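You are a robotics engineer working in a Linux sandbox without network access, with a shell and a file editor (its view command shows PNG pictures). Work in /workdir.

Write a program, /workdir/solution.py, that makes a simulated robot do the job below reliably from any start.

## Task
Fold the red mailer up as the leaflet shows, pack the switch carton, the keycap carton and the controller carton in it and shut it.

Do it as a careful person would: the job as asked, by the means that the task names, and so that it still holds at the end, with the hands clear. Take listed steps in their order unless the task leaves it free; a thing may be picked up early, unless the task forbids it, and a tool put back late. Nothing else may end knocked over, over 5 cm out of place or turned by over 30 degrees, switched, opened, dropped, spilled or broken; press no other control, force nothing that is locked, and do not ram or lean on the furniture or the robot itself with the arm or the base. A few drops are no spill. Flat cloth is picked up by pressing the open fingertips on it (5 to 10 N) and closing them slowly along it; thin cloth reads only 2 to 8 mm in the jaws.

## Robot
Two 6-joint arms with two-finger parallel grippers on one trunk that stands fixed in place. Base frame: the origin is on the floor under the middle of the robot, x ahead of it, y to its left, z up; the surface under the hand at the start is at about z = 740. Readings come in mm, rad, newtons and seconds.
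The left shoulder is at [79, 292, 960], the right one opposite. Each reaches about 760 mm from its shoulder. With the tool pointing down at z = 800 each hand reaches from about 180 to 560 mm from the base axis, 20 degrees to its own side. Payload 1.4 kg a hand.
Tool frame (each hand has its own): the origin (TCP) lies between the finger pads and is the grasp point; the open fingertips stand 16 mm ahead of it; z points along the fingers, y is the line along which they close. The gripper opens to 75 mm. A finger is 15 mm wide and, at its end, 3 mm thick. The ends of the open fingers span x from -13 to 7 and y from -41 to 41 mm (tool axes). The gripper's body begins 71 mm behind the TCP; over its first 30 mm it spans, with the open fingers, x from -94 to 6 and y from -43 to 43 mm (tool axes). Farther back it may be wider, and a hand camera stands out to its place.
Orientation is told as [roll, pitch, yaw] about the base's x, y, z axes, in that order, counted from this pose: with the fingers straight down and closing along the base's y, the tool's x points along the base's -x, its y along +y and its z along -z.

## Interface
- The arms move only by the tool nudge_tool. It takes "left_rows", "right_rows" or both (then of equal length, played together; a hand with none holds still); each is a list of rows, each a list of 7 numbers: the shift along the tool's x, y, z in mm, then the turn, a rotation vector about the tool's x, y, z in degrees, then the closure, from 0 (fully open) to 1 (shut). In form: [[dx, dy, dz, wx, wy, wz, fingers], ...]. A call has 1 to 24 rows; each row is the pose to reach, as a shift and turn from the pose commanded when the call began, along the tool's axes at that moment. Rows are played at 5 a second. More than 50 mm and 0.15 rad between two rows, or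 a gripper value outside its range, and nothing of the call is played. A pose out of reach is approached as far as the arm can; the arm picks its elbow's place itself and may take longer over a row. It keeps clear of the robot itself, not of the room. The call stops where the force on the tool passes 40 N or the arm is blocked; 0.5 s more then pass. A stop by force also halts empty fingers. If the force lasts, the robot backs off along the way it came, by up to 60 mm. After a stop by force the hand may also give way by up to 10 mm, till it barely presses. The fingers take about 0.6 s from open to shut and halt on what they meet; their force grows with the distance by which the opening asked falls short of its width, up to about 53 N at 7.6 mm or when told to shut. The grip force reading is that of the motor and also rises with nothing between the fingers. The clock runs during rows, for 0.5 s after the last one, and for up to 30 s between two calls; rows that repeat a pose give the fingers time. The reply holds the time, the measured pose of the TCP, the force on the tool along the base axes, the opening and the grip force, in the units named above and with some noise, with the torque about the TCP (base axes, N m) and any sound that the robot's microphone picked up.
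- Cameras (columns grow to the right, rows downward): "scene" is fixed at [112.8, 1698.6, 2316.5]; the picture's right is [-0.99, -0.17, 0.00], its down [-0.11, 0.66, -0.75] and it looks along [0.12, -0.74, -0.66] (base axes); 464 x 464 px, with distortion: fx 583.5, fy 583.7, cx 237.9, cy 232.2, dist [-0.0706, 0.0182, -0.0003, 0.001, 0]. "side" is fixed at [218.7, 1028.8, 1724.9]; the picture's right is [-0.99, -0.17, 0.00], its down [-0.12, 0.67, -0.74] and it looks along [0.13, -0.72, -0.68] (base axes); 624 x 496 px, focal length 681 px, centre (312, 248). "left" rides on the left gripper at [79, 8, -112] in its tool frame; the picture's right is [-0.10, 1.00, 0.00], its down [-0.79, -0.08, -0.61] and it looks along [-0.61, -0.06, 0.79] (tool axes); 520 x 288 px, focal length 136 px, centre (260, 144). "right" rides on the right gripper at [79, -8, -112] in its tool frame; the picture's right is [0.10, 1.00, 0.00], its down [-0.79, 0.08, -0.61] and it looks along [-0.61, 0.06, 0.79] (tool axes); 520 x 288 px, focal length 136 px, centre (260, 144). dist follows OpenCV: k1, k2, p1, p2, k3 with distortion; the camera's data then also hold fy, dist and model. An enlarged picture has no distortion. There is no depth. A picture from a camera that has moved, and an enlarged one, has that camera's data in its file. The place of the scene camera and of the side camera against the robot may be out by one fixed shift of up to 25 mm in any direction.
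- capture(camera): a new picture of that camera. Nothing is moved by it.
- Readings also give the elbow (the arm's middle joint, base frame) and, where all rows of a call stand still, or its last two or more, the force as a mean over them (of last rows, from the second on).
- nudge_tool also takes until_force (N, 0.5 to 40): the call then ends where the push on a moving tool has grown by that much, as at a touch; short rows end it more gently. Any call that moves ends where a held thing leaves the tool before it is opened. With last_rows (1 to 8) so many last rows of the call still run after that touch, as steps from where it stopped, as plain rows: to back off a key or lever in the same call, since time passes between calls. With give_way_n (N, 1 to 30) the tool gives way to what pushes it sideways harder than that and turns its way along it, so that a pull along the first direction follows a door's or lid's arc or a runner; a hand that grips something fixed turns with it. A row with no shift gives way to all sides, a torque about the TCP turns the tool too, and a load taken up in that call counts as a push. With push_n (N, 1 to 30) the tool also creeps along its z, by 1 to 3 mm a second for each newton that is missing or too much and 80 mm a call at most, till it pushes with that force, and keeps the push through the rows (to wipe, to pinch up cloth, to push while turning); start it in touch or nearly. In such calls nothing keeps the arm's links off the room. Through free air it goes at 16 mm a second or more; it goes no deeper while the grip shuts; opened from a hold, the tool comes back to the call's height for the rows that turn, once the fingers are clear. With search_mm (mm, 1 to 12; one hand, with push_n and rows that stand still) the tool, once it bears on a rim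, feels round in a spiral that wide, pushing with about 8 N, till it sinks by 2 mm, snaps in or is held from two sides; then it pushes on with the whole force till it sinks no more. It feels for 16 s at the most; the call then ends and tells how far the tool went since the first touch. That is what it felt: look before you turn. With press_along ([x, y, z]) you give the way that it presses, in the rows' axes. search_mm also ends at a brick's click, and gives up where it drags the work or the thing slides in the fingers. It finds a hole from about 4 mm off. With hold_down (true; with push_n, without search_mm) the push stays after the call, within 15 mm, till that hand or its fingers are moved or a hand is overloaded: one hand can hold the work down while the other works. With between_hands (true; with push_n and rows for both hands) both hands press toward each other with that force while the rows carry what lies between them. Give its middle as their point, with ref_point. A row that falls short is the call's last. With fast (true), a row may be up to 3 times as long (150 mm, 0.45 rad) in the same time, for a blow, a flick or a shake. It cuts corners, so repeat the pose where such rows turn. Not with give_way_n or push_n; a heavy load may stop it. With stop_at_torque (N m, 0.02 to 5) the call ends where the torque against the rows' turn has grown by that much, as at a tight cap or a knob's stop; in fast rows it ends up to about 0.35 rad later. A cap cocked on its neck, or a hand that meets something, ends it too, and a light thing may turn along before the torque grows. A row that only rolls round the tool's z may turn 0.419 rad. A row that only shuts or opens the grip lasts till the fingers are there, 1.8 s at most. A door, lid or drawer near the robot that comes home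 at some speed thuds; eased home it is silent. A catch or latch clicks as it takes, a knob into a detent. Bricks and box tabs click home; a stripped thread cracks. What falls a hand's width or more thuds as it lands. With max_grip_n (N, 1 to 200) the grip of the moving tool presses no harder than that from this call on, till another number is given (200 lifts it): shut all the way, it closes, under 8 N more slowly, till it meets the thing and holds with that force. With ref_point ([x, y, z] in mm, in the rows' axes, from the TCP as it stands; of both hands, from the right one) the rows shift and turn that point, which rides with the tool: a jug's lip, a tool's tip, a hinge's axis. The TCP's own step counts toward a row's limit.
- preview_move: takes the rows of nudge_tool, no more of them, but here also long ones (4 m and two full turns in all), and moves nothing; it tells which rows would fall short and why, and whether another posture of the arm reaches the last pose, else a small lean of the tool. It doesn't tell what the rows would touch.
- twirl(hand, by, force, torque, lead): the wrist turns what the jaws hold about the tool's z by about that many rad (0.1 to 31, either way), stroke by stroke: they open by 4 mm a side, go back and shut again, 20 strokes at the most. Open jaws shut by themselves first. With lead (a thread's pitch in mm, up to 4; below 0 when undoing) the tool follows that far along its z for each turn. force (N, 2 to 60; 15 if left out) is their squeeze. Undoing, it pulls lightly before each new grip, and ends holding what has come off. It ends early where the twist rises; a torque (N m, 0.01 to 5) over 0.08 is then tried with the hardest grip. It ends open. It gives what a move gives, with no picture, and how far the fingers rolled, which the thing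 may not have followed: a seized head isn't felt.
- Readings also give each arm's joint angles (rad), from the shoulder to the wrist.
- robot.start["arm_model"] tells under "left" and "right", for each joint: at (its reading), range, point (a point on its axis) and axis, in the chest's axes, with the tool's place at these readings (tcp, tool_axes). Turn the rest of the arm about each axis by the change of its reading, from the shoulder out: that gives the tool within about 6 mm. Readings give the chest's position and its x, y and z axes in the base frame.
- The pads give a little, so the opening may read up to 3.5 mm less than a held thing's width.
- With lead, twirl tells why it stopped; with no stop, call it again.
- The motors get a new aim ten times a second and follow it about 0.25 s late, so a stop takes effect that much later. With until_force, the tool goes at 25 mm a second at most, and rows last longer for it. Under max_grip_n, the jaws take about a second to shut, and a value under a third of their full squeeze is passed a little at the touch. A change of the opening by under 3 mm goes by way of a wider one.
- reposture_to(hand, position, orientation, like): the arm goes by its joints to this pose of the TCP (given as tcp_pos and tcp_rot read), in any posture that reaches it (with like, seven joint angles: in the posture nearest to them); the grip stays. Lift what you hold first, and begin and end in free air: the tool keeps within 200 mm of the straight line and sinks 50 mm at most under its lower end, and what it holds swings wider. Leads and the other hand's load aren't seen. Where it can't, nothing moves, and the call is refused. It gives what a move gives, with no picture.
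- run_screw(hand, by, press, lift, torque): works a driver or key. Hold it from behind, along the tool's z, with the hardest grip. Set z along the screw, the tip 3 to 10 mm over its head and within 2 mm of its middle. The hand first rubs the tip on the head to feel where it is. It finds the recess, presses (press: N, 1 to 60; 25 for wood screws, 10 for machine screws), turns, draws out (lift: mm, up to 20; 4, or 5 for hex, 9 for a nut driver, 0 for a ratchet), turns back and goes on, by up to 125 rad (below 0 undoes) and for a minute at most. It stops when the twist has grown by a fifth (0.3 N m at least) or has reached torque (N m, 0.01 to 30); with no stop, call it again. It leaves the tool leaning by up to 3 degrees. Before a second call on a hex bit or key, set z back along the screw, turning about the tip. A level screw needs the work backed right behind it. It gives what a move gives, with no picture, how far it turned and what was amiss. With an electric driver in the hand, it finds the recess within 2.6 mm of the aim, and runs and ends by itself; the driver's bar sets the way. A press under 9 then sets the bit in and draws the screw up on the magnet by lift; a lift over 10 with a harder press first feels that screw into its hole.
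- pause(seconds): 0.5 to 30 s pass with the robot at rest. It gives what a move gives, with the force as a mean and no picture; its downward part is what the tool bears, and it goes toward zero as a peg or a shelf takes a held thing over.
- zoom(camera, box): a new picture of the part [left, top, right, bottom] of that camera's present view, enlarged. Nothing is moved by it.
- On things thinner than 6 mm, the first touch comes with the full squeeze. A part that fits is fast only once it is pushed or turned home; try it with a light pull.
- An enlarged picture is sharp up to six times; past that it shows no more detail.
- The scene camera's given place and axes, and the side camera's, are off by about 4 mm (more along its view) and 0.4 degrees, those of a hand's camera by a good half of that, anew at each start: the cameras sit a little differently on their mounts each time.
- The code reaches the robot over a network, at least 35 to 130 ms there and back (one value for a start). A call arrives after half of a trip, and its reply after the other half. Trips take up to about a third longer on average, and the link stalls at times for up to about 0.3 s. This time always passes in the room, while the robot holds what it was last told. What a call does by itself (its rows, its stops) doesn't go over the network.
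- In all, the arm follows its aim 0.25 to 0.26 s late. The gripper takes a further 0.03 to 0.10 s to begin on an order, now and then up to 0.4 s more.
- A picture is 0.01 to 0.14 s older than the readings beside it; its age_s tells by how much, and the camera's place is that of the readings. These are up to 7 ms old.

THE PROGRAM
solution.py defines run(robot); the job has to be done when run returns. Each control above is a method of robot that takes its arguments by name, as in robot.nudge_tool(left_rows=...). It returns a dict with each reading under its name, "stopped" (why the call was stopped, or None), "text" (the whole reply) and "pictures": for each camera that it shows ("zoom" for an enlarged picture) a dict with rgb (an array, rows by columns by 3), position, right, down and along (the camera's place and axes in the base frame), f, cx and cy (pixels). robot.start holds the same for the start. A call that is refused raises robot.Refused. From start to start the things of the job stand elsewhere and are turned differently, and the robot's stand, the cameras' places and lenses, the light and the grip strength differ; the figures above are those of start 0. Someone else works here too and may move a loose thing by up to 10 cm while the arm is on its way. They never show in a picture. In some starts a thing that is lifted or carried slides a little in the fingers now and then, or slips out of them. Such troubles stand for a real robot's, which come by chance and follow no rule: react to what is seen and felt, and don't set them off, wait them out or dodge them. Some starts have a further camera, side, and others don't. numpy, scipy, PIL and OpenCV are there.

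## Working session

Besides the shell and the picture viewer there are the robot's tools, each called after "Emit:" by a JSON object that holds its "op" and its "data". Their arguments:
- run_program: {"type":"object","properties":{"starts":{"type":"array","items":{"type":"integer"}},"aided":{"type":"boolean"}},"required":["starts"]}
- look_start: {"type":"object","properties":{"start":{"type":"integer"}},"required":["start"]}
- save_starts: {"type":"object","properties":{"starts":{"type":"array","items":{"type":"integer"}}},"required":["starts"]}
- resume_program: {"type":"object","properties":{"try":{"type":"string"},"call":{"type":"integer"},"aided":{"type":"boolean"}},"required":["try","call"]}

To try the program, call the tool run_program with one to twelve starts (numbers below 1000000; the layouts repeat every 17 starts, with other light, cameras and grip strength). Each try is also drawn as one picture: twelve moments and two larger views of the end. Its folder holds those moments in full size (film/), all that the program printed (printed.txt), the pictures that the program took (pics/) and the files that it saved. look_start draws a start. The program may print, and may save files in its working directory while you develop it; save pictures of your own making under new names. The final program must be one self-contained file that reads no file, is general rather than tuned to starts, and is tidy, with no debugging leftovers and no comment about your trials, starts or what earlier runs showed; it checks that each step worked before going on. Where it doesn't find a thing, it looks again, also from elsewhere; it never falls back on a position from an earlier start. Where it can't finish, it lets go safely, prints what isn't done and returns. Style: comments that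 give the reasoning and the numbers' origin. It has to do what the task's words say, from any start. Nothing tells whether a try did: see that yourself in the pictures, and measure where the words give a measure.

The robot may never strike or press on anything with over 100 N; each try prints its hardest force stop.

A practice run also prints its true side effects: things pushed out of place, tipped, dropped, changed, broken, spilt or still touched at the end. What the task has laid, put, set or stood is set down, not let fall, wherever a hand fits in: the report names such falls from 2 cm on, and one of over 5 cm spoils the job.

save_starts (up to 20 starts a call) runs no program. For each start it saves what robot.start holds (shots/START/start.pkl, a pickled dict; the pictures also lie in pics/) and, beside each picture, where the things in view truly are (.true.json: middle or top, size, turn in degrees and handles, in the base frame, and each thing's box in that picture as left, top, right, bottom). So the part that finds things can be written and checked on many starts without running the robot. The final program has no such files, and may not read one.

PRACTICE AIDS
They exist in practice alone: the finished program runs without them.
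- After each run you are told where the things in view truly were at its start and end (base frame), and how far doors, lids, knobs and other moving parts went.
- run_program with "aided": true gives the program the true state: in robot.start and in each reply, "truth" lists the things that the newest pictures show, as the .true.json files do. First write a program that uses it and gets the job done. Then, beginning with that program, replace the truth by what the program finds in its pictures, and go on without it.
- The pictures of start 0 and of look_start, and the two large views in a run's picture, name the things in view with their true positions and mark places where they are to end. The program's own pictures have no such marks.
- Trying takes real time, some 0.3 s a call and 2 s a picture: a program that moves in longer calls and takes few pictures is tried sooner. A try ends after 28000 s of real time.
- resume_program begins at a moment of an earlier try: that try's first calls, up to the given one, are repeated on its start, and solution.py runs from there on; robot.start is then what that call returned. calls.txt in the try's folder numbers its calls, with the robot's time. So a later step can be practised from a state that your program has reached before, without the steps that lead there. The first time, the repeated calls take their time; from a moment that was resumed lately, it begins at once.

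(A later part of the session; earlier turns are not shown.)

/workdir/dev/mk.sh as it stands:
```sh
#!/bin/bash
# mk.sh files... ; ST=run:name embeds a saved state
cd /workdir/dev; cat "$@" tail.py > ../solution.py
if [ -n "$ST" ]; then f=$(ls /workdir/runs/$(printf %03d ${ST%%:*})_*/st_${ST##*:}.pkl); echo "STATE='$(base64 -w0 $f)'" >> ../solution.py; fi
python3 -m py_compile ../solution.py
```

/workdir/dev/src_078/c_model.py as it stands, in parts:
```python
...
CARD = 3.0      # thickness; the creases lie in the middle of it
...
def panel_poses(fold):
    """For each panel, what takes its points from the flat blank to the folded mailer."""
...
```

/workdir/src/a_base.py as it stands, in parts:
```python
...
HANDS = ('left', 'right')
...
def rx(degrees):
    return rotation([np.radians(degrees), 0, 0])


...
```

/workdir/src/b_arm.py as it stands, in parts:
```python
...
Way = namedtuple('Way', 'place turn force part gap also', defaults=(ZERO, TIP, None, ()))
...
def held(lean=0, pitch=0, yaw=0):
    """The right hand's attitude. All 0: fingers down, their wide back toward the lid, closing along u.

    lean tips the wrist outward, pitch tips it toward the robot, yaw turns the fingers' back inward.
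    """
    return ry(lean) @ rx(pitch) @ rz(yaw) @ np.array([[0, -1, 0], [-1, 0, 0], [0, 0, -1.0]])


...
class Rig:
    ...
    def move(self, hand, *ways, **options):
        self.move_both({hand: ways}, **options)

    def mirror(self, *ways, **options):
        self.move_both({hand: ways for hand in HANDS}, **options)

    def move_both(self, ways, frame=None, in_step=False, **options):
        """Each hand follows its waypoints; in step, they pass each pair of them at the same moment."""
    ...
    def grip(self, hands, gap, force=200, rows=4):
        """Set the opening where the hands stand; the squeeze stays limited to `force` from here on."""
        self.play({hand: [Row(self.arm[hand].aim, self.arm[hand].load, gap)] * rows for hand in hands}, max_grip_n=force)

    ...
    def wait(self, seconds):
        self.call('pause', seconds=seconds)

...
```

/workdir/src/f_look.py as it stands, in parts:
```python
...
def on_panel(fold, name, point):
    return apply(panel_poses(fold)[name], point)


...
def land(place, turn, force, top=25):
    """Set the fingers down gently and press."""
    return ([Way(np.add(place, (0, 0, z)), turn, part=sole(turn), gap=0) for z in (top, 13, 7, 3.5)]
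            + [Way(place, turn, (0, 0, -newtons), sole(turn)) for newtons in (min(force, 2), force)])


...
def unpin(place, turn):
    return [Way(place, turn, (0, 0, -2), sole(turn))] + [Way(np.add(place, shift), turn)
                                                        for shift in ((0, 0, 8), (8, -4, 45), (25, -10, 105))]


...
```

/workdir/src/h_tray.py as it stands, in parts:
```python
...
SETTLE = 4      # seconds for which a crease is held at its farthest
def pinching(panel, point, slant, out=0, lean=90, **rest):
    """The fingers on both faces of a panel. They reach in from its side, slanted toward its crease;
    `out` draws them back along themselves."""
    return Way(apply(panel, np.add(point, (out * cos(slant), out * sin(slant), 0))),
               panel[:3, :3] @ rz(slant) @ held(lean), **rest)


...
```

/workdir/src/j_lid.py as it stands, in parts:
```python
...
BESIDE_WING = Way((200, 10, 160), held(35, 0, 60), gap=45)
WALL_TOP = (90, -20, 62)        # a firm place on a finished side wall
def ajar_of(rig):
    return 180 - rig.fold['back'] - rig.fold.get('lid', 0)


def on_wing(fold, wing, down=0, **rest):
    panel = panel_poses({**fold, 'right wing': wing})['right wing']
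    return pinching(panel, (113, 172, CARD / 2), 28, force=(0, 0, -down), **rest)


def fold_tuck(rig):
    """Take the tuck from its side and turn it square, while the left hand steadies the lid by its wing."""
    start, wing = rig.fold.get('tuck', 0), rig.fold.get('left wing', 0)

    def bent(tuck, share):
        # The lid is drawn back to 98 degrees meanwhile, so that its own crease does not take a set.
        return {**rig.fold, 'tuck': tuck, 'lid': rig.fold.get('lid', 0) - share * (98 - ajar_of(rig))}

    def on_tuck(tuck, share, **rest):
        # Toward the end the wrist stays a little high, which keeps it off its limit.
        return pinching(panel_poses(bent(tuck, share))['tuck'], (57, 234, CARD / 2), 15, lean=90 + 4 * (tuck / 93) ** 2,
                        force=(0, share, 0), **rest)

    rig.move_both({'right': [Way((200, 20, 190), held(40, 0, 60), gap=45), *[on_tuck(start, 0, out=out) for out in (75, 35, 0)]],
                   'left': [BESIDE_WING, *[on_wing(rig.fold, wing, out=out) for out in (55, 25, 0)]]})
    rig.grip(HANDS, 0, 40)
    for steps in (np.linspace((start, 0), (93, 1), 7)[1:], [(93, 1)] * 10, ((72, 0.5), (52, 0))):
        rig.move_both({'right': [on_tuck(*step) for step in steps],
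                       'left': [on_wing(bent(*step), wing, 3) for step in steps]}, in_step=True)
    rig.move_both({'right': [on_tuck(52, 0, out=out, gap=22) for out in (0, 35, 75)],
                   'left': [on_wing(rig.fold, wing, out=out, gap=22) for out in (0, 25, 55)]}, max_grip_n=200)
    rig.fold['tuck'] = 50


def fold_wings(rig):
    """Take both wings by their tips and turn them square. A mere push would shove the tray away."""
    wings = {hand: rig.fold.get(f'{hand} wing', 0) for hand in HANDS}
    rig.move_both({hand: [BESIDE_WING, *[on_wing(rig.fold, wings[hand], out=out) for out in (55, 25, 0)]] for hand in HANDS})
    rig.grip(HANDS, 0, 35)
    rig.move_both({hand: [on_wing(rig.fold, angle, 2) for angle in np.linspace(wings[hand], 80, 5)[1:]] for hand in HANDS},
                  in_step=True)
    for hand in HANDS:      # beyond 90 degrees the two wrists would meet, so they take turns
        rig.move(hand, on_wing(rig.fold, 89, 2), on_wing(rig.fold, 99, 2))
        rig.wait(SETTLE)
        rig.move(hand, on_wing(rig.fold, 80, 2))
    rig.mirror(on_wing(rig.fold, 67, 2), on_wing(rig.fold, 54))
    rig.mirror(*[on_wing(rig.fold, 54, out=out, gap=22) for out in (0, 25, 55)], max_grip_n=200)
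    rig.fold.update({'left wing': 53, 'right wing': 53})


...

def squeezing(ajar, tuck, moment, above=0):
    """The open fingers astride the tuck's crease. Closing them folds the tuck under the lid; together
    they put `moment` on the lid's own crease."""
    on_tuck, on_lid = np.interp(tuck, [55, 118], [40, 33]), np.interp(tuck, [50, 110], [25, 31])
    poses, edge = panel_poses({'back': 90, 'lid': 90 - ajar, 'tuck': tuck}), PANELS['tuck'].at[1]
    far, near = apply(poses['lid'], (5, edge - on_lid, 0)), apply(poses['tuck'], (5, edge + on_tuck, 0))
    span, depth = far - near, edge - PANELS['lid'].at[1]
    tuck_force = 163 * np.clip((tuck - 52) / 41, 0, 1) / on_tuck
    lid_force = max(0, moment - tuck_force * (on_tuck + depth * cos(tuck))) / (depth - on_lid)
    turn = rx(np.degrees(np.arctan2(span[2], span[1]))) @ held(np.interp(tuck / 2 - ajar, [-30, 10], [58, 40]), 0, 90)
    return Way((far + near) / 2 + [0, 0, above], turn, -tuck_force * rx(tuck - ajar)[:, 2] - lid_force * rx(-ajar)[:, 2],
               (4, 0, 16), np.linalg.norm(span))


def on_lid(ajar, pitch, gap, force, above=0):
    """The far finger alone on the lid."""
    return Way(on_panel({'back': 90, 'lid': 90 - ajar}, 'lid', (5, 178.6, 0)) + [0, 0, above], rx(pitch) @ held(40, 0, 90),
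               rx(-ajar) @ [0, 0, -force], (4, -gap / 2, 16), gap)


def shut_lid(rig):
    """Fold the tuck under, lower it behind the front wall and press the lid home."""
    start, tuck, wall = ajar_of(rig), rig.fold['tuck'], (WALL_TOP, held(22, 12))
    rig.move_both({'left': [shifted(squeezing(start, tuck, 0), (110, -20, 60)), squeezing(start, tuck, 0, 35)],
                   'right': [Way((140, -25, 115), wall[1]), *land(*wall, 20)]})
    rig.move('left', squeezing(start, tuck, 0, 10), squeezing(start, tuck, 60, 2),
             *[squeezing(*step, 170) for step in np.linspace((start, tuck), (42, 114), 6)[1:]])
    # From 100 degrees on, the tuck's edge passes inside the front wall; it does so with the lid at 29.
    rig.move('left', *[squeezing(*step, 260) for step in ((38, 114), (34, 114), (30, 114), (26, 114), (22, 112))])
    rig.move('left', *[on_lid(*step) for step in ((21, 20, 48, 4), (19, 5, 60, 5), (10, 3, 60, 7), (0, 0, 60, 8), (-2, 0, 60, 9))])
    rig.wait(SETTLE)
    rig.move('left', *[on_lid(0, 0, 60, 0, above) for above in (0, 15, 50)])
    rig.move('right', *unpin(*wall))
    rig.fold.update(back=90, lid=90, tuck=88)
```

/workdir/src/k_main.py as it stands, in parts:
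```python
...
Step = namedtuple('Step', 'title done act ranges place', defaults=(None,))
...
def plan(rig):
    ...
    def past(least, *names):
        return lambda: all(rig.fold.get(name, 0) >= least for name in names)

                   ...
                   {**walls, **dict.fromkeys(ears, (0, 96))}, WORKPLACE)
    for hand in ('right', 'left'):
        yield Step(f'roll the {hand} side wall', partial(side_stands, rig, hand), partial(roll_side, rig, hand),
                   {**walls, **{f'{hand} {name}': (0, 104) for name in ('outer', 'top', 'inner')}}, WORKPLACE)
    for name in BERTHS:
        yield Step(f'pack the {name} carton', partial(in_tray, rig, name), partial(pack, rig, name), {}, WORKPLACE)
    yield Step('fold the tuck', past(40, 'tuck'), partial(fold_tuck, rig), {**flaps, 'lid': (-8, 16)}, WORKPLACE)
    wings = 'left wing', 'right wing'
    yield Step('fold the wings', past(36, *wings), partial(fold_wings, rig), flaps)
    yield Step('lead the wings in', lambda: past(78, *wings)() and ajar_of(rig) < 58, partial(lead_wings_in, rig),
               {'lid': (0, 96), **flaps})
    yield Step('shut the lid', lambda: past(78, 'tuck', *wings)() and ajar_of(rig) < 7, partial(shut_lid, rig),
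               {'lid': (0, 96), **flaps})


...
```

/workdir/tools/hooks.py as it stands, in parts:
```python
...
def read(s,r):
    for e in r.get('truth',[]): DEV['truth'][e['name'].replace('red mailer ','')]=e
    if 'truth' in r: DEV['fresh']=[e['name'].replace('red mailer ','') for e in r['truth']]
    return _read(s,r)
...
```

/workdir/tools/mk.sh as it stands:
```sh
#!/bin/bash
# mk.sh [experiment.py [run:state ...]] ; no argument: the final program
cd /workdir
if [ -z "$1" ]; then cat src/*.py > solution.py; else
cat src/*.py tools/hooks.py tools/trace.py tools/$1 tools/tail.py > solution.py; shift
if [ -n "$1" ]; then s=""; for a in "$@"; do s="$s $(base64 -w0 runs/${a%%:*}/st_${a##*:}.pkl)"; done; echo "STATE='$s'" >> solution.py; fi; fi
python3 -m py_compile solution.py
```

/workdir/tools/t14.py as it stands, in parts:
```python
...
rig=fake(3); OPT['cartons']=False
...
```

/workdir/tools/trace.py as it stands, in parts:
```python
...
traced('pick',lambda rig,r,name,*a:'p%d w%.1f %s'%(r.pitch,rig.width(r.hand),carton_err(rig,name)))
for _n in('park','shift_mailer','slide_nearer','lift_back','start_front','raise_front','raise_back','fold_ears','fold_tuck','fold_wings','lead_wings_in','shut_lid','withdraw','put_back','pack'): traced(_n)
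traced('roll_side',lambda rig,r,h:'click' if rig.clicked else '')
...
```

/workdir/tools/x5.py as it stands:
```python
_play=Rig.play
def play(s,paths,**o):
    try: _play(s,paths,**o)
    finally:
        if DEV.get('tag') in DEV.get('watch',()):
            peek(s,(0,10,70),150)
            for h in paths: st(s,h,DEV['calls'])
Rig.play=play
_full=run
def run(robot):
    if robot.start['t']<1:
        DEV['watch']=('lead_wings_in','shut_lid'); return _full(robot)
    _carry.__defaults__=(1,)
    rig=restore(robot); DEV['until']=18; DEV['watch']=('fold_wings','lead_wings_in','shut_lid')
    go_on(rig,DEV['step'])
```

```bash
cd /workdir; cat tools/hooks.py tools/dry.py tools/t14.py; cat src/f_look.py
```

```text
# ======================================================================== development hooks
import base64, pickle, traceback, time, functools
DEV = dict(calls=0, truth={}, fresh=[], record=True, depth=0)
def log(*a):
    with open('log.txt','a') as f: print(*[np.round(x,1).tolist() if isinstance(x,np.ndarray) else (round(float(x),2) if isinstance(x,float) else x) for x in a],file=f)
def rec(**k):
    with open('rec.pkl','ab') as f: pickle.dump(k,f)
LONG={'front wall':'front','back wall':'back','tuck flap':'tuck'}
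for _w in HANDS:
    for _a,_b in(('outer wall','outer'),('wall top','top'),('inner wall','inner'),('front ear','front ear'),('back ear','back ear'),('lid wing','wing')): LONG[_w+' '+_a]=_w+' '+_b
def short(n): return n if ' ' not in n else ''.join(w[0] for w in n.split())
def true_fold(): return {LONG.get(k,k):e['now'] for k,e in DEV['truth'].items() if 'now' in e}
def angles(fresh=True):
    m=DEV['truth'].get('red mailer')
    if m is None: return ''
    return ' '.join('%s=%.0f'%(short(LONG.get(k,k)),e['now']) for k,e in sorted(DEV['truth'].items()) if 'now' in e and abs(e['now'])>.5 and (k in DEV['fresh'] or not fresh))+' | %d %d y%d t%s'%(*m['centre'][:2],m['yaw'],m.get('tilt'))
_read=Rig.read
def read(s,r):
    for e in r.get('truth',[]): DEV['truth'][e['name'].replace('red mailer ','')]=e
    if 'truth' in r: DEV['fresh']=[e['name'].replace('red mailer ','') for e in r['truth']]
    return _read(s,r)
Rig.read=read
_call=Rig.call
def call(s,control,**k):
    DEV['calls']+=1; r=_call(s,control,**k)
    if control not in('capture','zoom'):
        DEV['moved']=DEV['calls']
        extra=[l for l in r['text'].split('\n') if l and not l.startswith(('left_','right_','chest','t:','stops so far')) and 'joints allow' not in l]
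        if r['stopped'] or extra: log('  !! call',DEV['calls'],r['stopped'],extra)
        if control=='nudge_tool': rec(kind='move',call=DEV['calls'],r={k:v for k,v in r.items() if k not in('pictures','text')},true={h:a.true_pose() for h,a in s.arm.items()},box=s.box)
    else: DEV['pic']=r['pictures'][k['camera'] if control=='capture' else 'zoom']
    return r
Rig.call=call
_shot=Rig.shot
def shot(s,hand,box=None):
    o=_shot(s,hand,box)
    if DEV['record']: rec(kind='shot',call=DEV['calls'],hand=hand,pic=dict(DEV['pic']),camera=o.camera,q=s.arm[hand].q,box=s.box,fold=dict(s.fold),truth=dict(DEV['truth']),fresh=DEV['fresh'],tag=DEV.get('tag'),cartons=dict(s.cartons))
    return o
Rig.shot=shot
def save(rig,name):
    st={k:v for k,v in rig.__dict__.items() if k not in('robot','reply','shots')}
    st['arm']={h:{k:(v.__dict__ if k=='chain' else v) for k,v in a.__dict__.items()} for h,a in rig.arm.items()}
    pickle.dump((st,{k:DEV[k] for k in('calls','truth','fixed','step') if k in DEV}),open('st_%s.pkl'%name,'wb')); log('   = st',name,'call',DEV.get('moved'))
def restore(robot):
    L=[pickle.loads(base64.b64decode(s)) for s in STATE.split()]
    st,d=min(L,key=lambda s:sum(np.abs(s[0]['arm'][h]['q']-np.array(robot.start[h+'_joint angles'])[JOINTS]).sum() for h in HANDS)) if len(L)>1 else L[0]; DEV.update(d)
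    for h,d in st['arm'].items():
        a=Arm.__new__(Arm); a.__dict__.update(d); a.chain=Chain.__new__(Chain); a.chain.__dict__.update(d['chain']); st['arm'][h]=a
    rig=Rig.__new__(Rig); rig.__dict__.update(st); rig.robot=robot; rig.shots=[]; DEV['calls']-=DEV.get('back',2); rig.__dict__.setdefault('doubted',[]); rig.__dict__.setdefault('packed',set(SIZES)-set(rig.cartons)); rig.read(robot.start); return rig
_init=Rig.__init__
def init(s,robot):
    DEV['fixed']={c:{**p,'rgb':np.zeros(p['rgb'].shape[:2]+(0,))} for c,p in robot.start['pictures'].items() if c not in HANDS}; _init(s,robot)
Rig.__init__=init
def peek(rig,p=(0,0,40),half=170):
    cam='side' if 'side' in DEV['fixed'] else 'scene'; pic=DEV['fixed'][cam]; X=apply(inv(camera_pose(pic))@rig.box,p)
    x,y=X[:2]/X[2]*pic['f']+[pic['cx'],pic['cy']]; w=half/X[2]*pic['f']; H,W=pic['rgb'].shape[:2]
    rig.call('zoom',camera=cam,box=[float(b) for b in(max(0,x-w),max(0,y-w),min(W,x+w),min(H,y+w))])
def loc(rig,h): return apply(inv(rig.box),rig.arm[h].tip())*[SIDE[h],1,1]
def st(rig,h,*a): log('   ',*a,h[0],loc(rig,h),'off',rig.box[:3,:3].T@rig.off_aim(h)*[SIDE[h],1,1],'w',rig.width(h),angles())
def overlay(shot,box,fold):
    im=np.ascontiguousarray(shot.rgb[...,::-1].astype('u1')); im=cv2.resize(im,None,fx=2,fy=2,interpolation=cv2.INTER_CUBIC)
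    for T,p in zip(seen_faces(inv(shot.camera)@box,fold),PANELS.values()):
        X=apply(T,p.outline)
        if X[:,2].min()>10: cv2.polylines(im,[np.round((shot.pixel(X)*2+.5)*16).astype('i4')],True,(0,255,0),1,cv2.LINE_AA,4)
    return im
def traced(name,after=None):
    f=globals()[name]
    @functools.wraps(f)
    def g(rig,*a,**k):
        t=rig.reply['t']; c=DEV['calls']; old=DEV.get('tag'); DEV['tag']=name; txt=' '.join(str(x) for x in a if isinstance(x,(str,int,float)))
        try: r=f(rig,*a,**k)
        except Trouble as e: log('XX',name,txt,'call',DEV['calls'],repr(e)[:150]); raise
        finally: DEV['tag']=old
        extra=after(rig,r,*a) if after else ''
        log('%s %s c%d t%.0f'%(name,txt,DEV['calls'],rig.reply['t']),extra or ''); return r
    globals()[name]=g
"""Perfect tracking with clearance notes. import and call fake(start)."""
from off import *
use('hooks.py')
os.makedirs('/tmp/dry',exist_ok=True); os.chdir('/tmp/dry')
def hand_points(open_=0.):
    s=np.array([0,6,12,17,24,32,40,48,54,60,64,68,70]); back=np.interp(s,[0,17,32,48,60,68],[-4,-18,-30,-46,-67,-92]); th=np.interp(s,[0,13,29,49,70],[2.2,4.8,8.3,17.5,26])
    F=[];T=[]
    for si,b,t in zip(s,back,th):
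        for x in np.linspace(b,6,6):
            for y in(open_/2,open_/2+t):
                for sg in(-1,1): (T if si<15 else F).append([x,sg*y,16-si])
    rails=[[x,y,z] for x in np.linspace(-94,6,7) for y in np.linspace(-43,43,7) for z in(-71,-94)]
    return [('tip',np.array(T),0),('fin',np.array(F),0),('rail',np.array(rails),0),('motor',np.array([[-44,0,z] for z in(-100,-120,-140,-160)]),30),
      ('cam',np.array([[x,0,-122] for x in(20,45,70)]),7),('cam',np.array([[88,0,-122]]),19)]
def arm_points(a,T,open_=0.):
    q,e=a.chain.inverse(T,a.q_aim); F,J,P=a.chain.forward(q); ax=J[3:,4]
    out=[(n,apply(T,p),r) for n,p,r in hand_points(open_)]
    out+=[('m5',np.array([P[4]+ax*k for k in(40,20,0,-22)]),32),('wrist',np.array([P[3],(P[3]+P[4])/2]),38),('fore',np.linspace(P[3],P[2],8),32)]
    return out,q
def poly_dist(Y,pl):
    a=pl; b=np.roll(pl,-1,0); t=b-a; D=Y[:,None,:2]-a; s=np.clip((D*t).sum(2)/((t*t).sum(1)+1e-9),0,1)
    d=np.linalg.norm(D-s[...,None]*t,axis=2).min(1)
    cr=((a[:,1]>Y[:,1:2])!=(b[:,1]>Y[:,1:2]))&(D[...,0]<t[:,0]*D[...,1]/(t[:,1]+1e-12))
    return np.hypot(np.where(cr.sum(1)%2,0,d),Y[:,2]-1.5)-1.5
PL={n:p.outline[:,:2] for n,p in PANELS.items()}
LINK=('m5','wrist','fore')
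OPT=dict(card=True,quiet=False,notes=[],skip=())
def play(s,paths,**kw):
    n=max(len(p) for p in paths.values()); worst={}; PP={k:inv(s.box@P) for k,P in panel_poses(s.fold).items()}
    def note(k,d,lim,i):
        if d<lim and d<worst.get(k,(1e9,))[0] and not any(x in k for x in OPT['skip']): worst[k]=(d,i)
    A={h:arm_points(s.arm[h],s.arm[h].aim,s.arm[h].gap)[0] for h in HANDS}
    C={h:arm_points(s.arm[h],s.arm[h].command)[0] for h in HANDS}
    for i in range(n):
        for h,p in paths.items():
            a=s.arm[h]; row=p[min(i,len(p)-1)]; a.gap=row.gap
            try: a.plan(row.pose,row.load)
            except Trouble: print('   UNREACHABLE',h,i,apply(row.pose,TIP).round()); raise
            a.q=a.q_aim; C[h],qc=arm_points(a,a.command)
            note(h[0]+'.STRAIN',-np.degrees(np.abs(qc-a.q).max()),-11.5,i)
            m=np.degrees(np.minimum(qc-a.chain.low,a.chain.high-qc)); note('%s.j%d'%(h[0],m.argmin()+1),m.min(),6,i)
            A[h]=arm_points(a,row.pose,a.gap)[0]
            for part,X,r in A[h]:
                if part!='tip' and OPT['card']:
                    for k,I in PP.items(): note('%s.%s-%s'%(h[0],part,short(k)),poly_dist(apply(I,X),PL[k]).min()-r,3 if part=='fin' else 8,i)
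                for k,T in (s.cartons.items() if OPT.get('cartons',True) else ()):
                    D=np.maximum(np.abs(apply(inv(T),X)-[0,0,9])-[40,20,10],0); note('%s.%s-%s'%(h[0],part,k),np.linalg.norm(D,axis=1).min()-r,8,i)
                note('%s.%s-table'%(h[0],part),X[:,2].min()-r-TABLE,-.7 if part=='tip' else 4,i)
                D=np.maximum(np.abs(X[:,[0,2]]-[0,823])-[160,27],0); note('%s.%s-shelf'%(h[0],part),np.linalg.norm(D,axis=1).min()-r,10,i)
            for part,X,r in C[h]:
                D=np.maximum(np.abs(X[:,[0,2]]-[0,800])-[160,50],0); note('CMD %s.%s-shelf'%(h[0],part),np.linalg.norm(D,axis=1).min()-r,15,i)
                D=np.c_[X[:,0]-60,np.abs(X[:,1])-300,np.maximum(X[:,2]-1000,0)]; note('CMD %s.%s-shoulder'%(h[0],part),np.linalg.norm(D,axis=1).min()-r,75,i)
        for (p,X,r),(_,X2,_) in zip(A['left'],C['left']):
            for (q,Y,t),(_,Y2,_) in zip(A['right'],C['right']):
                note('hands',np.linalg.norm(X[:,None]-Y,axis=2).min()-r-t,12,i)
                if (p in LINK and q in LINK+('motor','rail')) or (q in LINK and p in('motor','rail')):
                    note('LINKS '+p+'/'+q,np.linalg.norm(X2[:,None]-Y2,axis=2).min()-r-t,(10 if 'rail' in(p,q) else 25),i)
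    s.reply['t']+=n*.2+.6*np.ceil(n/24)
    if worst:
        f=sys._getframe(1)
        while os.path.basename(f.f_code.co_filename) in('b_arm.py','dry.py'): f=f.f_back
        msg='   %s:%d [%d rows] '%(f.f_code.co_name,f.f_lineno,n)+', '.join('%s %.0f@%d'%(k,*v) for k,v in worst.items()); OPT['notes'].append(msg)
        if not OPT['quiet']: print(msg)
Rig.play=play
def wait(s,t): s.reply['t']+=t
Rig.wait=wait
class FakeRobot:
    class Refused(Exception): pass
def fake(n=3):
    r=FakeRobot(); r.start=pickle.load(open('/workdir/shots/%d/start.pkl'%n,'rb')); rig=Rig(r); rig.reply=dict(rig.reply)
    t=pickle.load(open('/workdir/dev/truth.pkl','rb'))[n]; m=t['red mailer']; rig.box=on_table(*m['centre'][:2],m['yaw']); rig.truth=t
    return rig
def state(path,n=3):
    global STATE
    STATE=base64.b64encode(open('/workdir/runs/'+path,'rb').read()); r=FakeRobot(); r.start=pickle.load(open('/workdir/shots/%d/start.pkl'%n,'rb')); r.start={'text':''}; rig=restore(r); rig.reply={'t':0}; return rig
from dry import *
rig=fake(3); OPT['cartons']=False
Rig.width=lambda s,h:s.arm[h].gap if s.arm[h].gap else 30
def lk(): rig.mirror(BESIDE,frame=lookout_frame(rig))
def do(f,*a):
    t=rig.reply['t']; print('==',f.__name__,*a)
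    try: f(rig,*a)
    except Trouble as e: print('   TROUBLE',e)
    lk()
lk()
rig.fold={'front':77,'back':71,'right wing':5,**{f'{h} {e} ear':84 for h in HANDS for e in('front','back')}}
rig.fold.update({f"{h} {n}":a for h in HANDS for n,a in(("outer",90),("top",81),("inner",99),("front ear",90),("back ear",90))},front=84); F=dict(rig.fold,back=89,lid=-2)
OPT['skip']=('fin','hands')
for x in (405,425,445):
    print('#####',x); rig.box=on_table(x,0,-90); rig.fold=dict(F); do(fold_tuck); do(fold_wings); do(lead_wings_in); do(shut_lid)
# ------------------------------------------------------------------------- looking and common moves

# From beside the mailer the fingers hide nothing of it. From there, though, the front wall and its
# ears stand before other card; from farther back they show against the table.
BESIDE = Way((240, -20, 150), held(10, 15), gap=0)
FARTHER_BACK = Way((200, 90, 80), held(20, 0, 55), gap=0)
FINGER_END = np.array([[x, y, 16.0] for x in (-4, 6) for y in (-2.2, 2.2)])


def lookout_frame(rig):
    return on_table(np.clip(rig.box[0, 3], 310, 430), np.clip(rig.box[1, 3], -50, 50), -90)


def scan_creases(shots, box, fold, ranges):
    """Try each of the named creases through its range and keep the angle that covers the card best."""
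    fold = dict(fold)
    for name, (low, high) in 2 * list(ranges.items()):
        angles = [fold.get(name, 0), *np.arange(low, high + 1, 8.0)]
        scores = np.array([overlap(shots, box, {**fold, name: angle}) for angle in angles])
        if scores.max() > scores[0] + 120:
            fold[name] = angles[scores.argmax()]
    return fold


def fit_mailer(shots, box, fold, ranges):
    """The mailer's pose and angles near the expected ones, or else within 12 cm; and their mismatch."""
    best = np.inf, box, fold
    doubt = {name: 8 if name in ranges else 2.5 for name in PANELS if name in ranges or fold.get(name, 0) > 3}
    for span, turn in ((24, 6), (120, 32)):
        fit = fit_edges(shots, search_box(shots, box, fold, span, turn), fold, doubt)
        for _ in range(2):
            angles = scan_creases(shots, fit.box, fit.fold, ranges)
            if angles == fit.fold:
                break
            fit = fit_edges(shots, search_box(shots, fit.box, angles, 9, 3), angles, doubt)
        wrong = mismatch(shots, fit.box, fit.fold)
        if wrong < best[0]:
            best = wrong, fit.box, fit.fold
        if wrong < 0.02:
            break
    return best


def shots_from(rig, way, frame):
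    rig.mirror(way, way, frame=frame)
    return [rig.shot(hand) for hand in HANDS]


def look(rig, ranges):
    """Stand back and bring the model up to date; `ranges` bounds the creases that may have changed."""
    frame = lookout_frame(rig)
    if 'back' in rig.fold:      # any jolt moves the standing lid
        ranges = {**{name: rig.fold.get(name, 0) + np.array([-16, 16]) for name in ('back', 'lid')}, **ranges}
    rig.shots = shots_from(rig, BESIDE, frame)
    if 'front' in ranges:
        rig.shots += shots_from(rig, FARTHER_BACK, frame)
        rig.mirror(BESIDE, frame=frame)
    wrong, box, fold = fit_mailer(rig.shots, rig.box, rig.fold, ranges)
    if wrong > 0.06:
        # Look again from above and let every crease that has been worked take any angle.
        rig.shots += shots_from(rig, shifted(BESIDE, (-20, -30, 60)), frame)
        rig.mirror(BESIDE, frame=frame)
        every = {**dict.fromkeys(rig.fold, (0, 104)), **ranges}
        second = fit_mailer(rig.shots, box, fold, every)
        if second[0] < 0.6 * wrong:
            (wrong, box, fold), ranges = second, every
    if wrong > 0.15:
        raise Trouble('the mailer does not look as expected')
    rig.box = box
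    rig.fold.update({name: fold[name] for name in ranges})


def withdraw(rig):
    """After a mishap: let go and back out along the fingers. The hand that pinches thin card
    goes last, so that the mailer does not come along with the other one."""
    for hand in sorted(HANDS, key=rig.width, reverse=True):
        gap = min(rig.width(hand) + 30, FULL_GAP) if rig.width(hand) > 1.5 else 0
        here = Row(rig.arm[hand].true_pose(), np.zeros(6), gap)
        for rows in ([here] * 4, [here._replace(pose=here.pose @ pose([0, 0, -80]))]):
            with suppress(Trouble):     # the swing below starts from wherever the hand has got to
                rig.move(hand, *rows, max_grip_n=200)
    for hand in HANDS:
        rig.swing(hand, BESIDE._replace(gap=None), lookout_frame(rig))
        rig.resync(hand)


def on_panel(fold, name, point):
    return apply(panel_poses(fold)[name], point)


def sole(turn):
    """The lowest corner of the shut fingers."""
    return FINGER_END[(FINGER_END @ turn[2]).argmin()]


def land(place, turn, force, top=25):
    """Set the fingers down gently and press."""
    return ([Way(np.add(place, (0, 0, z)), turn, part=sole(turn), gap=0) for z in (top, 13, 7, 3.5)]
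            + [Way(place, turn, (0, 0, -newtons), sole(turn)) for newtons in (min(force, 2), force)])


def pin(place, turn, force):
    """Come in from the side, over the walls, and hold the card down on the table."""
    return [Way(np.add(place, shift), turn, gap=0) for shift in ((25, -10, 105), (8, -4, 45))] + land(place, turn, force)


def unpin(place, turn):
    return [Way(place, turn, (0, 0, -2), sole(turn))] + [Way(np.add(place, shift), turn)
                                                        for shift in ((0, 0, 8), (8, -4, 45), (25, -10, 105))]


def sliding(place, turn, direction, press):
    """A fingertip that takes something along. It holds (0.75) only a little better than the table (0.5)."""
    return Way(place, turn, press * (0.52 * unit(direction + 1e-6) - [0, 0, 1]), sole(turn))


def drag(rig, goal):
    """Slide the mailer toward a pose, by 40 degrees at most, under two fingertips."""
    start, press = rig.box, 8
    askew = wrapped(yaw_of(start) + 90)
    goal = blend(start, goal, 1 / max(1, np.ceil(abs(askew) / 40)))
    down, along, up = {}, {}, {}
    for hand in HANDS:
        mirrored = np.array([SIDE[hand], 1, 1])
        if abs(askew) > 50:
            # 95 mm from its middle the flat blank is whole all round; midway the hands stand side by side.
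            spot = rz(np.copysign(20, askew) - askew) @ (mirrored * (95, 0, CARD))
        else:
            spot = mirrored * (180, 0, CARD)
        path = np.array([mirrored * apply(inv(AHEAD) @ blend(start, goal, s), spot) for s in np.linspace(0, 1, 9)])
        # Near the robot the wrist leans away from it, for the camera's sake; far from it, toward it.
        turn = held(15, np.interp(path[:, 1].min(), [230, 330, 420], [-16, 0, 12]))
        down[hand] = [Way(path[0] + [20, 0, 60], turn), *land(path[0], turn, press)]
        along[hand] = [sliding(b, turn, b - a, press) for a, b in zip(path, path[1:])]
        up[hand] = [Way(path[-1] + [0, 0, z], turn) for z in (0, 30)]
    rig.move_both(down, AHEAD)
    rig.box = goal
    rig.move_both(along, AHEAD, in_step=True)
    rig.move_both(up, AHEAD)
```

```bash
cd /workdir; cat tools/ed.py; cp src/j_lid.py dev/j_lid_083.py; cat > /tmp/e.py <<'EOF'
import re
p='/workdir/src/j_lid.py'; s=open(p).read()
a=s.index('def on_wing('); b=s.index('def fold_tuck(')
s=s[:a]+'''def on_wing(fold, wing, down=0, slant=40, **rest):
    panel = panel_poses({**fold, 'right wing': wing})['right wing']
    return pinching(panel, (119, 170, CARD / 2), slant, force=(0, 0, -down), **rest)


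'''+s[b:]
a=s.index('def fold_wings('); b=s.index('def squeezing(')
s=s[:a]+'''def on_lid(ajar, force, above=0, pitch=0, gap=0):
    """The far finger on the lid."""
    return Way(on_panel({'back': 90, 'lid': 90 - ajar}, 'lid', (5, 178.6, 0)) + [0, 0, above], rx(pitch) @ held(40, 0, 90),
               rx(-ajar) @ [0, 0, -force], (4, -gap / 2, 16), gap)


def lead_wings_in(rig):
    """Take both wings by their tips, turn them square and draw the lid down till the side walls hold them.

    The walls catch the wings at 62 degrees. The left hand then takes the lid over from behind, the
    right one holds the tray down, and the lid goes on to 40 degrees, where the wings' friction keeps it.
    """
    start, leaning, wall = ajar_of(rig), rig.fold['back'], (WALL_TOP, held(25, 12))
    wings = {hand: rig.fold.get(f'{hand} wing', 0) for hand in HANDS}

    def carried(ajar, wing=92, down=0, **rest):
        # Below 62 degrees the hands cannot turn with the lid, as their cameras would meet the table.
        back = np.interp(ajar, [start - 20, start], [90, leaning])
        return on_wing({'back': back, 'lid': 180 - ajar - back}, wing, down, 40 + max(0, 62 - ajar), **rest)

    def let_go(outs):
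        return [carried(54, out=out, gap=14) for out in outs]

    rig.move_both({hand: [BESIDE_WING, *[carried(start, wings[hand], out=out) for out in (55, 25, 0)]] for hand in HANDS})
    rig.grip(HANDS, 0, 35)
    rig.move_both({hand: [carried(*step, 2) for step in np.linspace((start, wings[hand]), (max(start, 82), 92), 6)[1:]]
                   for hand in HANDS}, in_step=True)
    rig.mirror(*[carried(ajar, down=3) for ajar in (80, 74, 68, 62)])
    rig.grip(HANDS, 0, 12, 2)
    rig.mirror(*[carried(ajar, down=4) for ajar in (58, 54, 54)])
    rig.move('left', *let_go((0, 25, 55)), Way((170, -70, 150), held(45, 35, 50), gap=0), on_lid(70, 0, 70), on_lid(70, 0, 15),
             on_lid(62, 0), on_lid(55, 1.5))
    rig.move('right', *let_go((0, 25, 55)), Way((150, -60, 130), held(15, 50, 5), gap=0), Way((115, -30, 105), wall[1]),
             max_grip_n=200)
    rig.move('right', *land(*wall, 20))
    rig.move('left', *[on_lid(*step) for step in ((54, 3), (50, 4), (45, 4), (40, 4))])
    rig.wait(SETTLE)
    rig.move('left', on_lid(40, 0), on_lid(42, 0, 15), on_lid(42, 0, 70))
    rig.move('right', *unpin(*wall))
    rig.fold.update({'back': 90, 'lid': 46, 'left wing': 88, 'right wing': 88})


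'''+s[b:]
a=s.index('def on_lid(ajar, pitch'); b=s.index('def shut_lid(')
s=s[:a]+s[b:]
s=s.replace("((21, 20, 48, 4), (19, 5, 60, 5), (10, 3, 60, 7), (0, 0, 60, 8), (-2, 0, 60, 9))","((21, 4, 0, 20, 48), (19, 5, 0, 5, 60), (10, 7, 0, 3, 60), (0, 8, 0, 0, 60), (-2, 9, 0, 0, 60))")
s=s.replace("on_lid(0, 0, 60, 0, above)","on_lid(0, 0, above, 0, 60)").replace("(WALL_TOP, held(22, 12))","(WALL_TOP, held(25, 12))")
open(p,'w').write(s)
p='/workdir/src/k_main.py'; s=open(p).read()
s=s.replace("    yield Step('fold the wings', past(36, *wings), partial(fold_wings, rig), flaps)\n","")
open(p,'w').write(s)
EOF
python3 /tmp/e.py; sed -i "s/'fold_wings',//" tools/trace.py tools/x5.py; sed -i 's/do(fold_wings); //' tools/t14.py; cd tools; python3 t14.py; grep "= st 15" ../runs/083_start*/log.txt
```

```text
def sub(f,*pairs):
    f='/workdir/src/'+f if not f.startswith('/') else f
    s=open(f).read()
    for a,b in zip(pairs[::2],pairs[1::2]):
        assert s.count(a)==1,(f,a,s.count(a)); s=s.replace(a,b)
    open(f,'w').write(s)
def block(f,start,end,new):
    f='/workdir/src/'+f if not f.startswith('/') else f
    s=open(f).read(); i=s.index(start); j=s.index(end,i) if end else len(s)
    open(f,'w').write(s[:i]+new+s[j:])
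##### 405
== fold_tuck
== lead_wings_in
   lead_wings_in:67 [16 rows] LINKS m5/m5 18@15
   lead_wings_in:69 [6 rows] LINKS m5/m5 23@0
   lead_wings_in:72 [25 rows] l.cam-shelf 2@5, CMD l.cam-shelf 3@5, CMD l.fore-shoulder 73@7, l.rail-tuck 1@23
   lead_wings_in:74 [16 rows] r.cam-shelf 1@6, CMD r.cam-shelf 2@5
   lead_wings_in:77 [4 rows] l.rail-tuck -1@1, l.motor-tuck 4@3
   lead_wings_in:79 [5 rows] l.rail-tuck 0@2, l.motor-tuck 4@0
== shut_lid
   shut_lid:106 [5 rows] l.rail-tuck 2@4
   shut_lid:107 [10 rows] l.rail-tuck -1@9, l.rail-lid -1@8
   shut_lid:109 [4 rows] l.rail-lid -1@1, l.rail-tuck -1@1
##### 425
== fold_tuck
== lead_wings_in
   lead_wings_in:67 [16 rows] LINKS m5/m5 22@15
   lead_wings_in:72 [25 rows] l.rail-tuck 1@23
   lead_wings_in:77 [4 rows] l.rail-tuck -1@1, l.motor-tuck 4@3
   lead_wings_in:79 [5 rows] l.rail-tuck 0@2, l.motor-tuck 4@0
== shut_lid
   shut_lid:106 [5 rows] l.rail-tuck 2@4
   shut_lid:107 [10 rows] l.rail-tuck -1@9, l.rail-lid -1@8
   shut_lid:109 [4 rows] l.rail-lid -1@1, l.rail-tuck -1@1
##### 445
== fold_tuck
== lead_wings_in
   lead_wings_in:72 [25 rows] l.rail-tuck 1@23
   lead_wings_in:77 [4 rows] l.rail-tuck -1@1, l.motor-tuck 4@3
   lead_wings_in:79 [5 rows] l.rail-tuck 0@2, l.motor-tuck 4@0
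== shut_lid
   shut_lid:106 [5 rows] l.rail-tuck 2@4
   shut_lid:107 [10 rows] l.rail-tuck -1@9, l.rail-lid -1@8
   shut_lid:109 [4 rows] l.rail-lid -1@1, l.rail-tuck -1@1
../runs/083_start11/log.txt:   = st 15 call 317
../runs/083_start12/log.txt:   = st 15 call 275
../runs/083_start13/log.txt:   = st 15 call 271
../runs/083_start16/log.txt:   = st 15 call 267
../runs/083_start4/log.txt:   = st 15 call 282
```

```bash
cd /workdir; sed -i 's/def carried(ajar, wing=92/def carried(ajar, wing=91/; s/(max(start, 82), 92)/(max(start, 82), 91)/; s/let_go((0, 25, 55))/let_go((0, 18, 36))/g' src/j_lid.py; tools/mk.sh x5.py 083_start13:15; sed -n 268,274p runs/083_start13/calls.txt
```

```text
268 539.2 s nudge_tool
269 541.1 s nudge_tool
270 542.8 s nudge_tool
271 547.9 s nudge_tool
272 548.0 s capture
273 548.2 s capture
274 553.9 s nudge_tool
```

Emit:
{"op": "resume_program", "data": {"try": "083_start13", "call": 271, "aided": true}}

```text
start 13: the program ran to its end; ended at 595 s after 29 calls; force stops 0; side effects: none; picture: runs/084_start13/film.png
truly, at the start (base frame, mm): red mailer middle [303.0, 30.0, 741.0], turned -76.0 degrees; switch carton middle [605.0, 250.0, 749.0], turned 71.0 degrees; red mailer inside top [307.0, 31.0, 743.0], turned -76.0 degrees; keycap carton middle [465.0, -274.0, 748.0], turned 127.0 degrees; controller carton middle [263.0, -231.0, 748.0], turned -102.0 degrees; red mailer right inner wall middle [349.0, -150.0, 741.0], turned to -0.0 degrees (shut 90.0, open 0.0); red mailer right wall top middle [341.0, -120.0, 741.0], turned to -0.0 degrees (shut 90.0, open 0.0); red mailer right outer wall middle [333.0, -89.0, 741.0], turned to -0.0 degrees (shut 90.0, open 0.0); red mailer right front ear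 middle [254.0, -98.0, 741.0], turned to -0.0 degrees (shut 90.0, open 0.0); red mailer right back ear middle [407.0, -59.0, 741.0], turned to 0.0 degrees (shut 90.0, open 0.0); red mailer left outer wall middle [273.0, 149.0, 741.0], turned to -0.0 degrees (shut 90.0, open 0.0); red mailer left back ear middle [352.0, 159.0, 741.0], turned to 0.0 degrees (shut 90.0, open 0.0); red mailer left wall top middle [265.0, 180.0, 741.0], turned to -0.0 degrees (shut 90.0, open 0.0); red mailer left inner wall middle [257.0, 211.0, 741.0], turned to -0.0 degrees (shut 90.0, open 0.0); red mailer back wall middle [381.0, 50.0, 741.0], turned to -0.0 degrees (shut 90.0, open 0.0); red mailer left front ear middle [199.0, 120.0, 741.0], turned to -0.0 degrees (shut 90.0, open 0.0)
truly, at the end (base frame, mm): red mailer middle [379.0, 14.0, 741.0], turned -88.0 degrees; switch carton middle [381.0, 69.0, 752.0], turned -2.0 degrees; red mailer inside top [383.0, 14.0, 743.0], turned -88.0 degrees; keycap carton middle [377.0, -41.0, 751.0], turned -177.0 degrees; controller carton middle [382.0, 17.0, 751.0], turned -180.0 degrees; red mailer left lid wing middle [396.0, 110.0, 843.0], turned to 50.4 degrees (shut 90.0, open 0.0); red mailer right lid wing middle [403.0, -80.0, 843.0], turned to 51.2 degrees (shut 90.0, open 0.0); red mailer left wall top middle [376.0, 104.0, 800.0], turned to 81.8 degrees (shut 90.0, open 0.0); red mailer left outer wall middle [376.0, 108.0, 771.0], turned to 89.6 degrees (shut 90.0, open 0.0); red mailer left back ear middle [404.0, 105.0, 769.0], turned to 89.5 degrees (shut 90.0, open 0.0); red mailer right wall top middle [382.0, -76.0, 800.0], turned to 81.9 degrees (shut 90.0, open 0.0); red mailer left inner wall middle [376.0, 100.0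, 772.0], turned to 97.4 degrees (shut 90.0, open 0.0); red mailer left front ear middle [344.0, 103.0, 771.0], turned to 89.4 degrees (shut 90.0, open 0.0); red mailer right outer wall middle [382.0, -79.0, 771.0], turned to 89.6 degrees (shut 90.0, open 0.0); red mailer right back ear middle [410.0, -75.0, 769.0], turned to 89.5 degrees (shut 90.0, open 0.0); red mailer right inner wall middle [382.0, -72.0, 772.0], turned to 97.3 degrees (shut 90.0, open 0.0)
truly, parts that move: red mailer right inner wall turns from 90 (shut) to 0 (open) degrees: -0 at the start, -0 to 105.2 on the way, 97.3 at the end; red mailer right wall top turns from 90 (shut) to 0 (open) degrees: -0 at the start, -0.2 to 90.5 on the way, 81.9 at the end; red mailer right outer wall turns from 90 (shut) to 0 (open) degrees: -0 at the start, -0 to 90.4 on the way, 89.6 at the end; red mailer right front ear turns from 90 (shut) to 0 (open) degrees: -0 at the start, -9.2 to 150.5 on the way, 89.4 at the end; red mailer right back ear turns from 90 (shut) to 0 (open) degrees: 0 at the start, -6.7 to 140.5 on the way, 89.5 at the end; red mailer left outer wall turns from 90 (shut) to 0 (open) degrees: -0 at the start, -0.1 to 90.4 on the way, 89.6 at the end; red mailer left back ear turns from 90 (shut) to 0 (open) degrees: 0 at the start, -6.7 to 139.2 on the way, 89.5 at the end; red mailer left wall top turns from 90 (shut) to 0 (open) degrees: -0 at the start, -0.2 to 91.9 on the way, 81.8 at the end
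```

```bash
cd /workdir; cut -c1-230 runs/084_start13/log.txt | sed 's/ [lr][tibfo][e]*=[0-9]*//g'; ls runs/084_start13/pics | grep png
```

```text
    273 l [119.3, 53.4, 117.4] off [0.3, -1.2, -2.4] w 44.9 lw=-1 lid=1 rw=2 | 441 0 y-90 t0
    273 r [118.9, 53.7, 119.8] off [-0.1, -1.3, -0.0] w 44.7 lw=-1 lid=1 rw=2 | 441 0 y-90 t0
    275 l [119.2, 52.0, 115.4] off [0.2, -2.5, -4.4] w 2.1 lw=1 lid=2 rw=1 | 441 0 y-90 t0
    275 r [119.6, 53.5, 117.0] off [0.6, -1.5, -2.8] w 2.4 lw=1 lid=2 rw=1 | 441 0 y-90 t0
    277 l [80.9, 15.2, 115.5] off [-0.7, -3.5, -3.9] w 2.1 lw=90 lid=2 rw=90 tuck=48 | 442 2 y-91 t0
    277 r [83.2, 15.8, 116.0] off [1.6, -2.8, -3.4] w 2.5 lw=90 lid=2 rw=90 tuck=48 | 442 2 y-91 t0
    279 l [81.2, -10.7, 91.2] off [-0.5, -1.7, -4.5] w 2.1 lw=90 rw=90 | 441 2 y-91 t0
    279 r [82.4, -9.7, 92.2] off [0.8, -0.6, -3.5] w 2.5 lw=90 rw=90 | 441 2 y-91 t0
    281 l [81.8, -11.4, 90.3] off [0.1, -2.3, -5.4] w 2.7 lw=90 rw=90 | 441 2 y-91 t0
    281 r [81.9, -10.3, 92.0] off [0.3, -1.3, -3.7] w 2.7 lw=90 rw=90 | 441 2 y-91 t0
    283 l [80.7, -13.3, 87.0] off [-1.0, 0.1, 0.1] w 2.7 lw=91 rw=90 | 440 2 y-91 t0
    283 r [81.0, -12.9, 88.1] off [-0.6, 0.6, 1.1] w 2.5 lw=91 rw=90 | 440 2 y-91 t0
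    286 l [2.6, 17.0, 121.4] off [-0.1, 3.6, 2.4] w 0.1 front=84 lw=85 lid=30 rw=90 tuck=46 | 440 2 y-91 t0
    288 r [115.4, -29.4, 105.5] off [0.4, 0.6, 0.5] w 0.1 back=91 lw=53 lid=12 rw=44 tuck=45 | 402 6 y-95 t0
    290 r [136.7, -66.8, 3.7] off [48.2, -51.6, -60.2] w 0.1 back=91 lw=52 lid=13 rw=52 tuck=45 | 402 13 y-94 t0
    292 l [8.9, -19.3, 97.7] off [6.1, -19.2, -9.5] w 0.1 back=91 lw=51 lid=16 rw=51 tuck=47 | 379 14 y-88 t0
    295 l [0.8, 0.2, 177.2] off [-1.9, -1.3, -1.7] w 0.1 back=91 front=84 lw=50 lid=14 rw=51 tuck=47 | 379 14 y-88 t0
    297 r [115.7, -30.8, 167.1] off [0.7, -0.8, 0.1] w 0.1 back=91 lw=50 lid=14 rw=51 tuck=47 | 379 14 y-88 t0
lead_wings_in  c297 t591 
look  c300 t595 [0.005] @381 15 -89 err 2 1 -1.3 | lid=10/14? tuck=46/47? lw=49/50/82 rw=44/51
EXC Trouble('could not lead the wings in') [('run', 1749), ('run', 1744), ('go_on', 1729), ('carry_out', 1722), ('carry_out', 1537)]
real time 54.87 cpu 3.57
318_zoom.png
320_zoom.png
322_zoom.png
324_zoom.png
326_zoom.png
328_zoom.png
332_zoom.png
334_zoom.png
336_zoom.png
338_zoom.png
341_zoom.png
343_zoom.png
345_left.png
346_right.png
```

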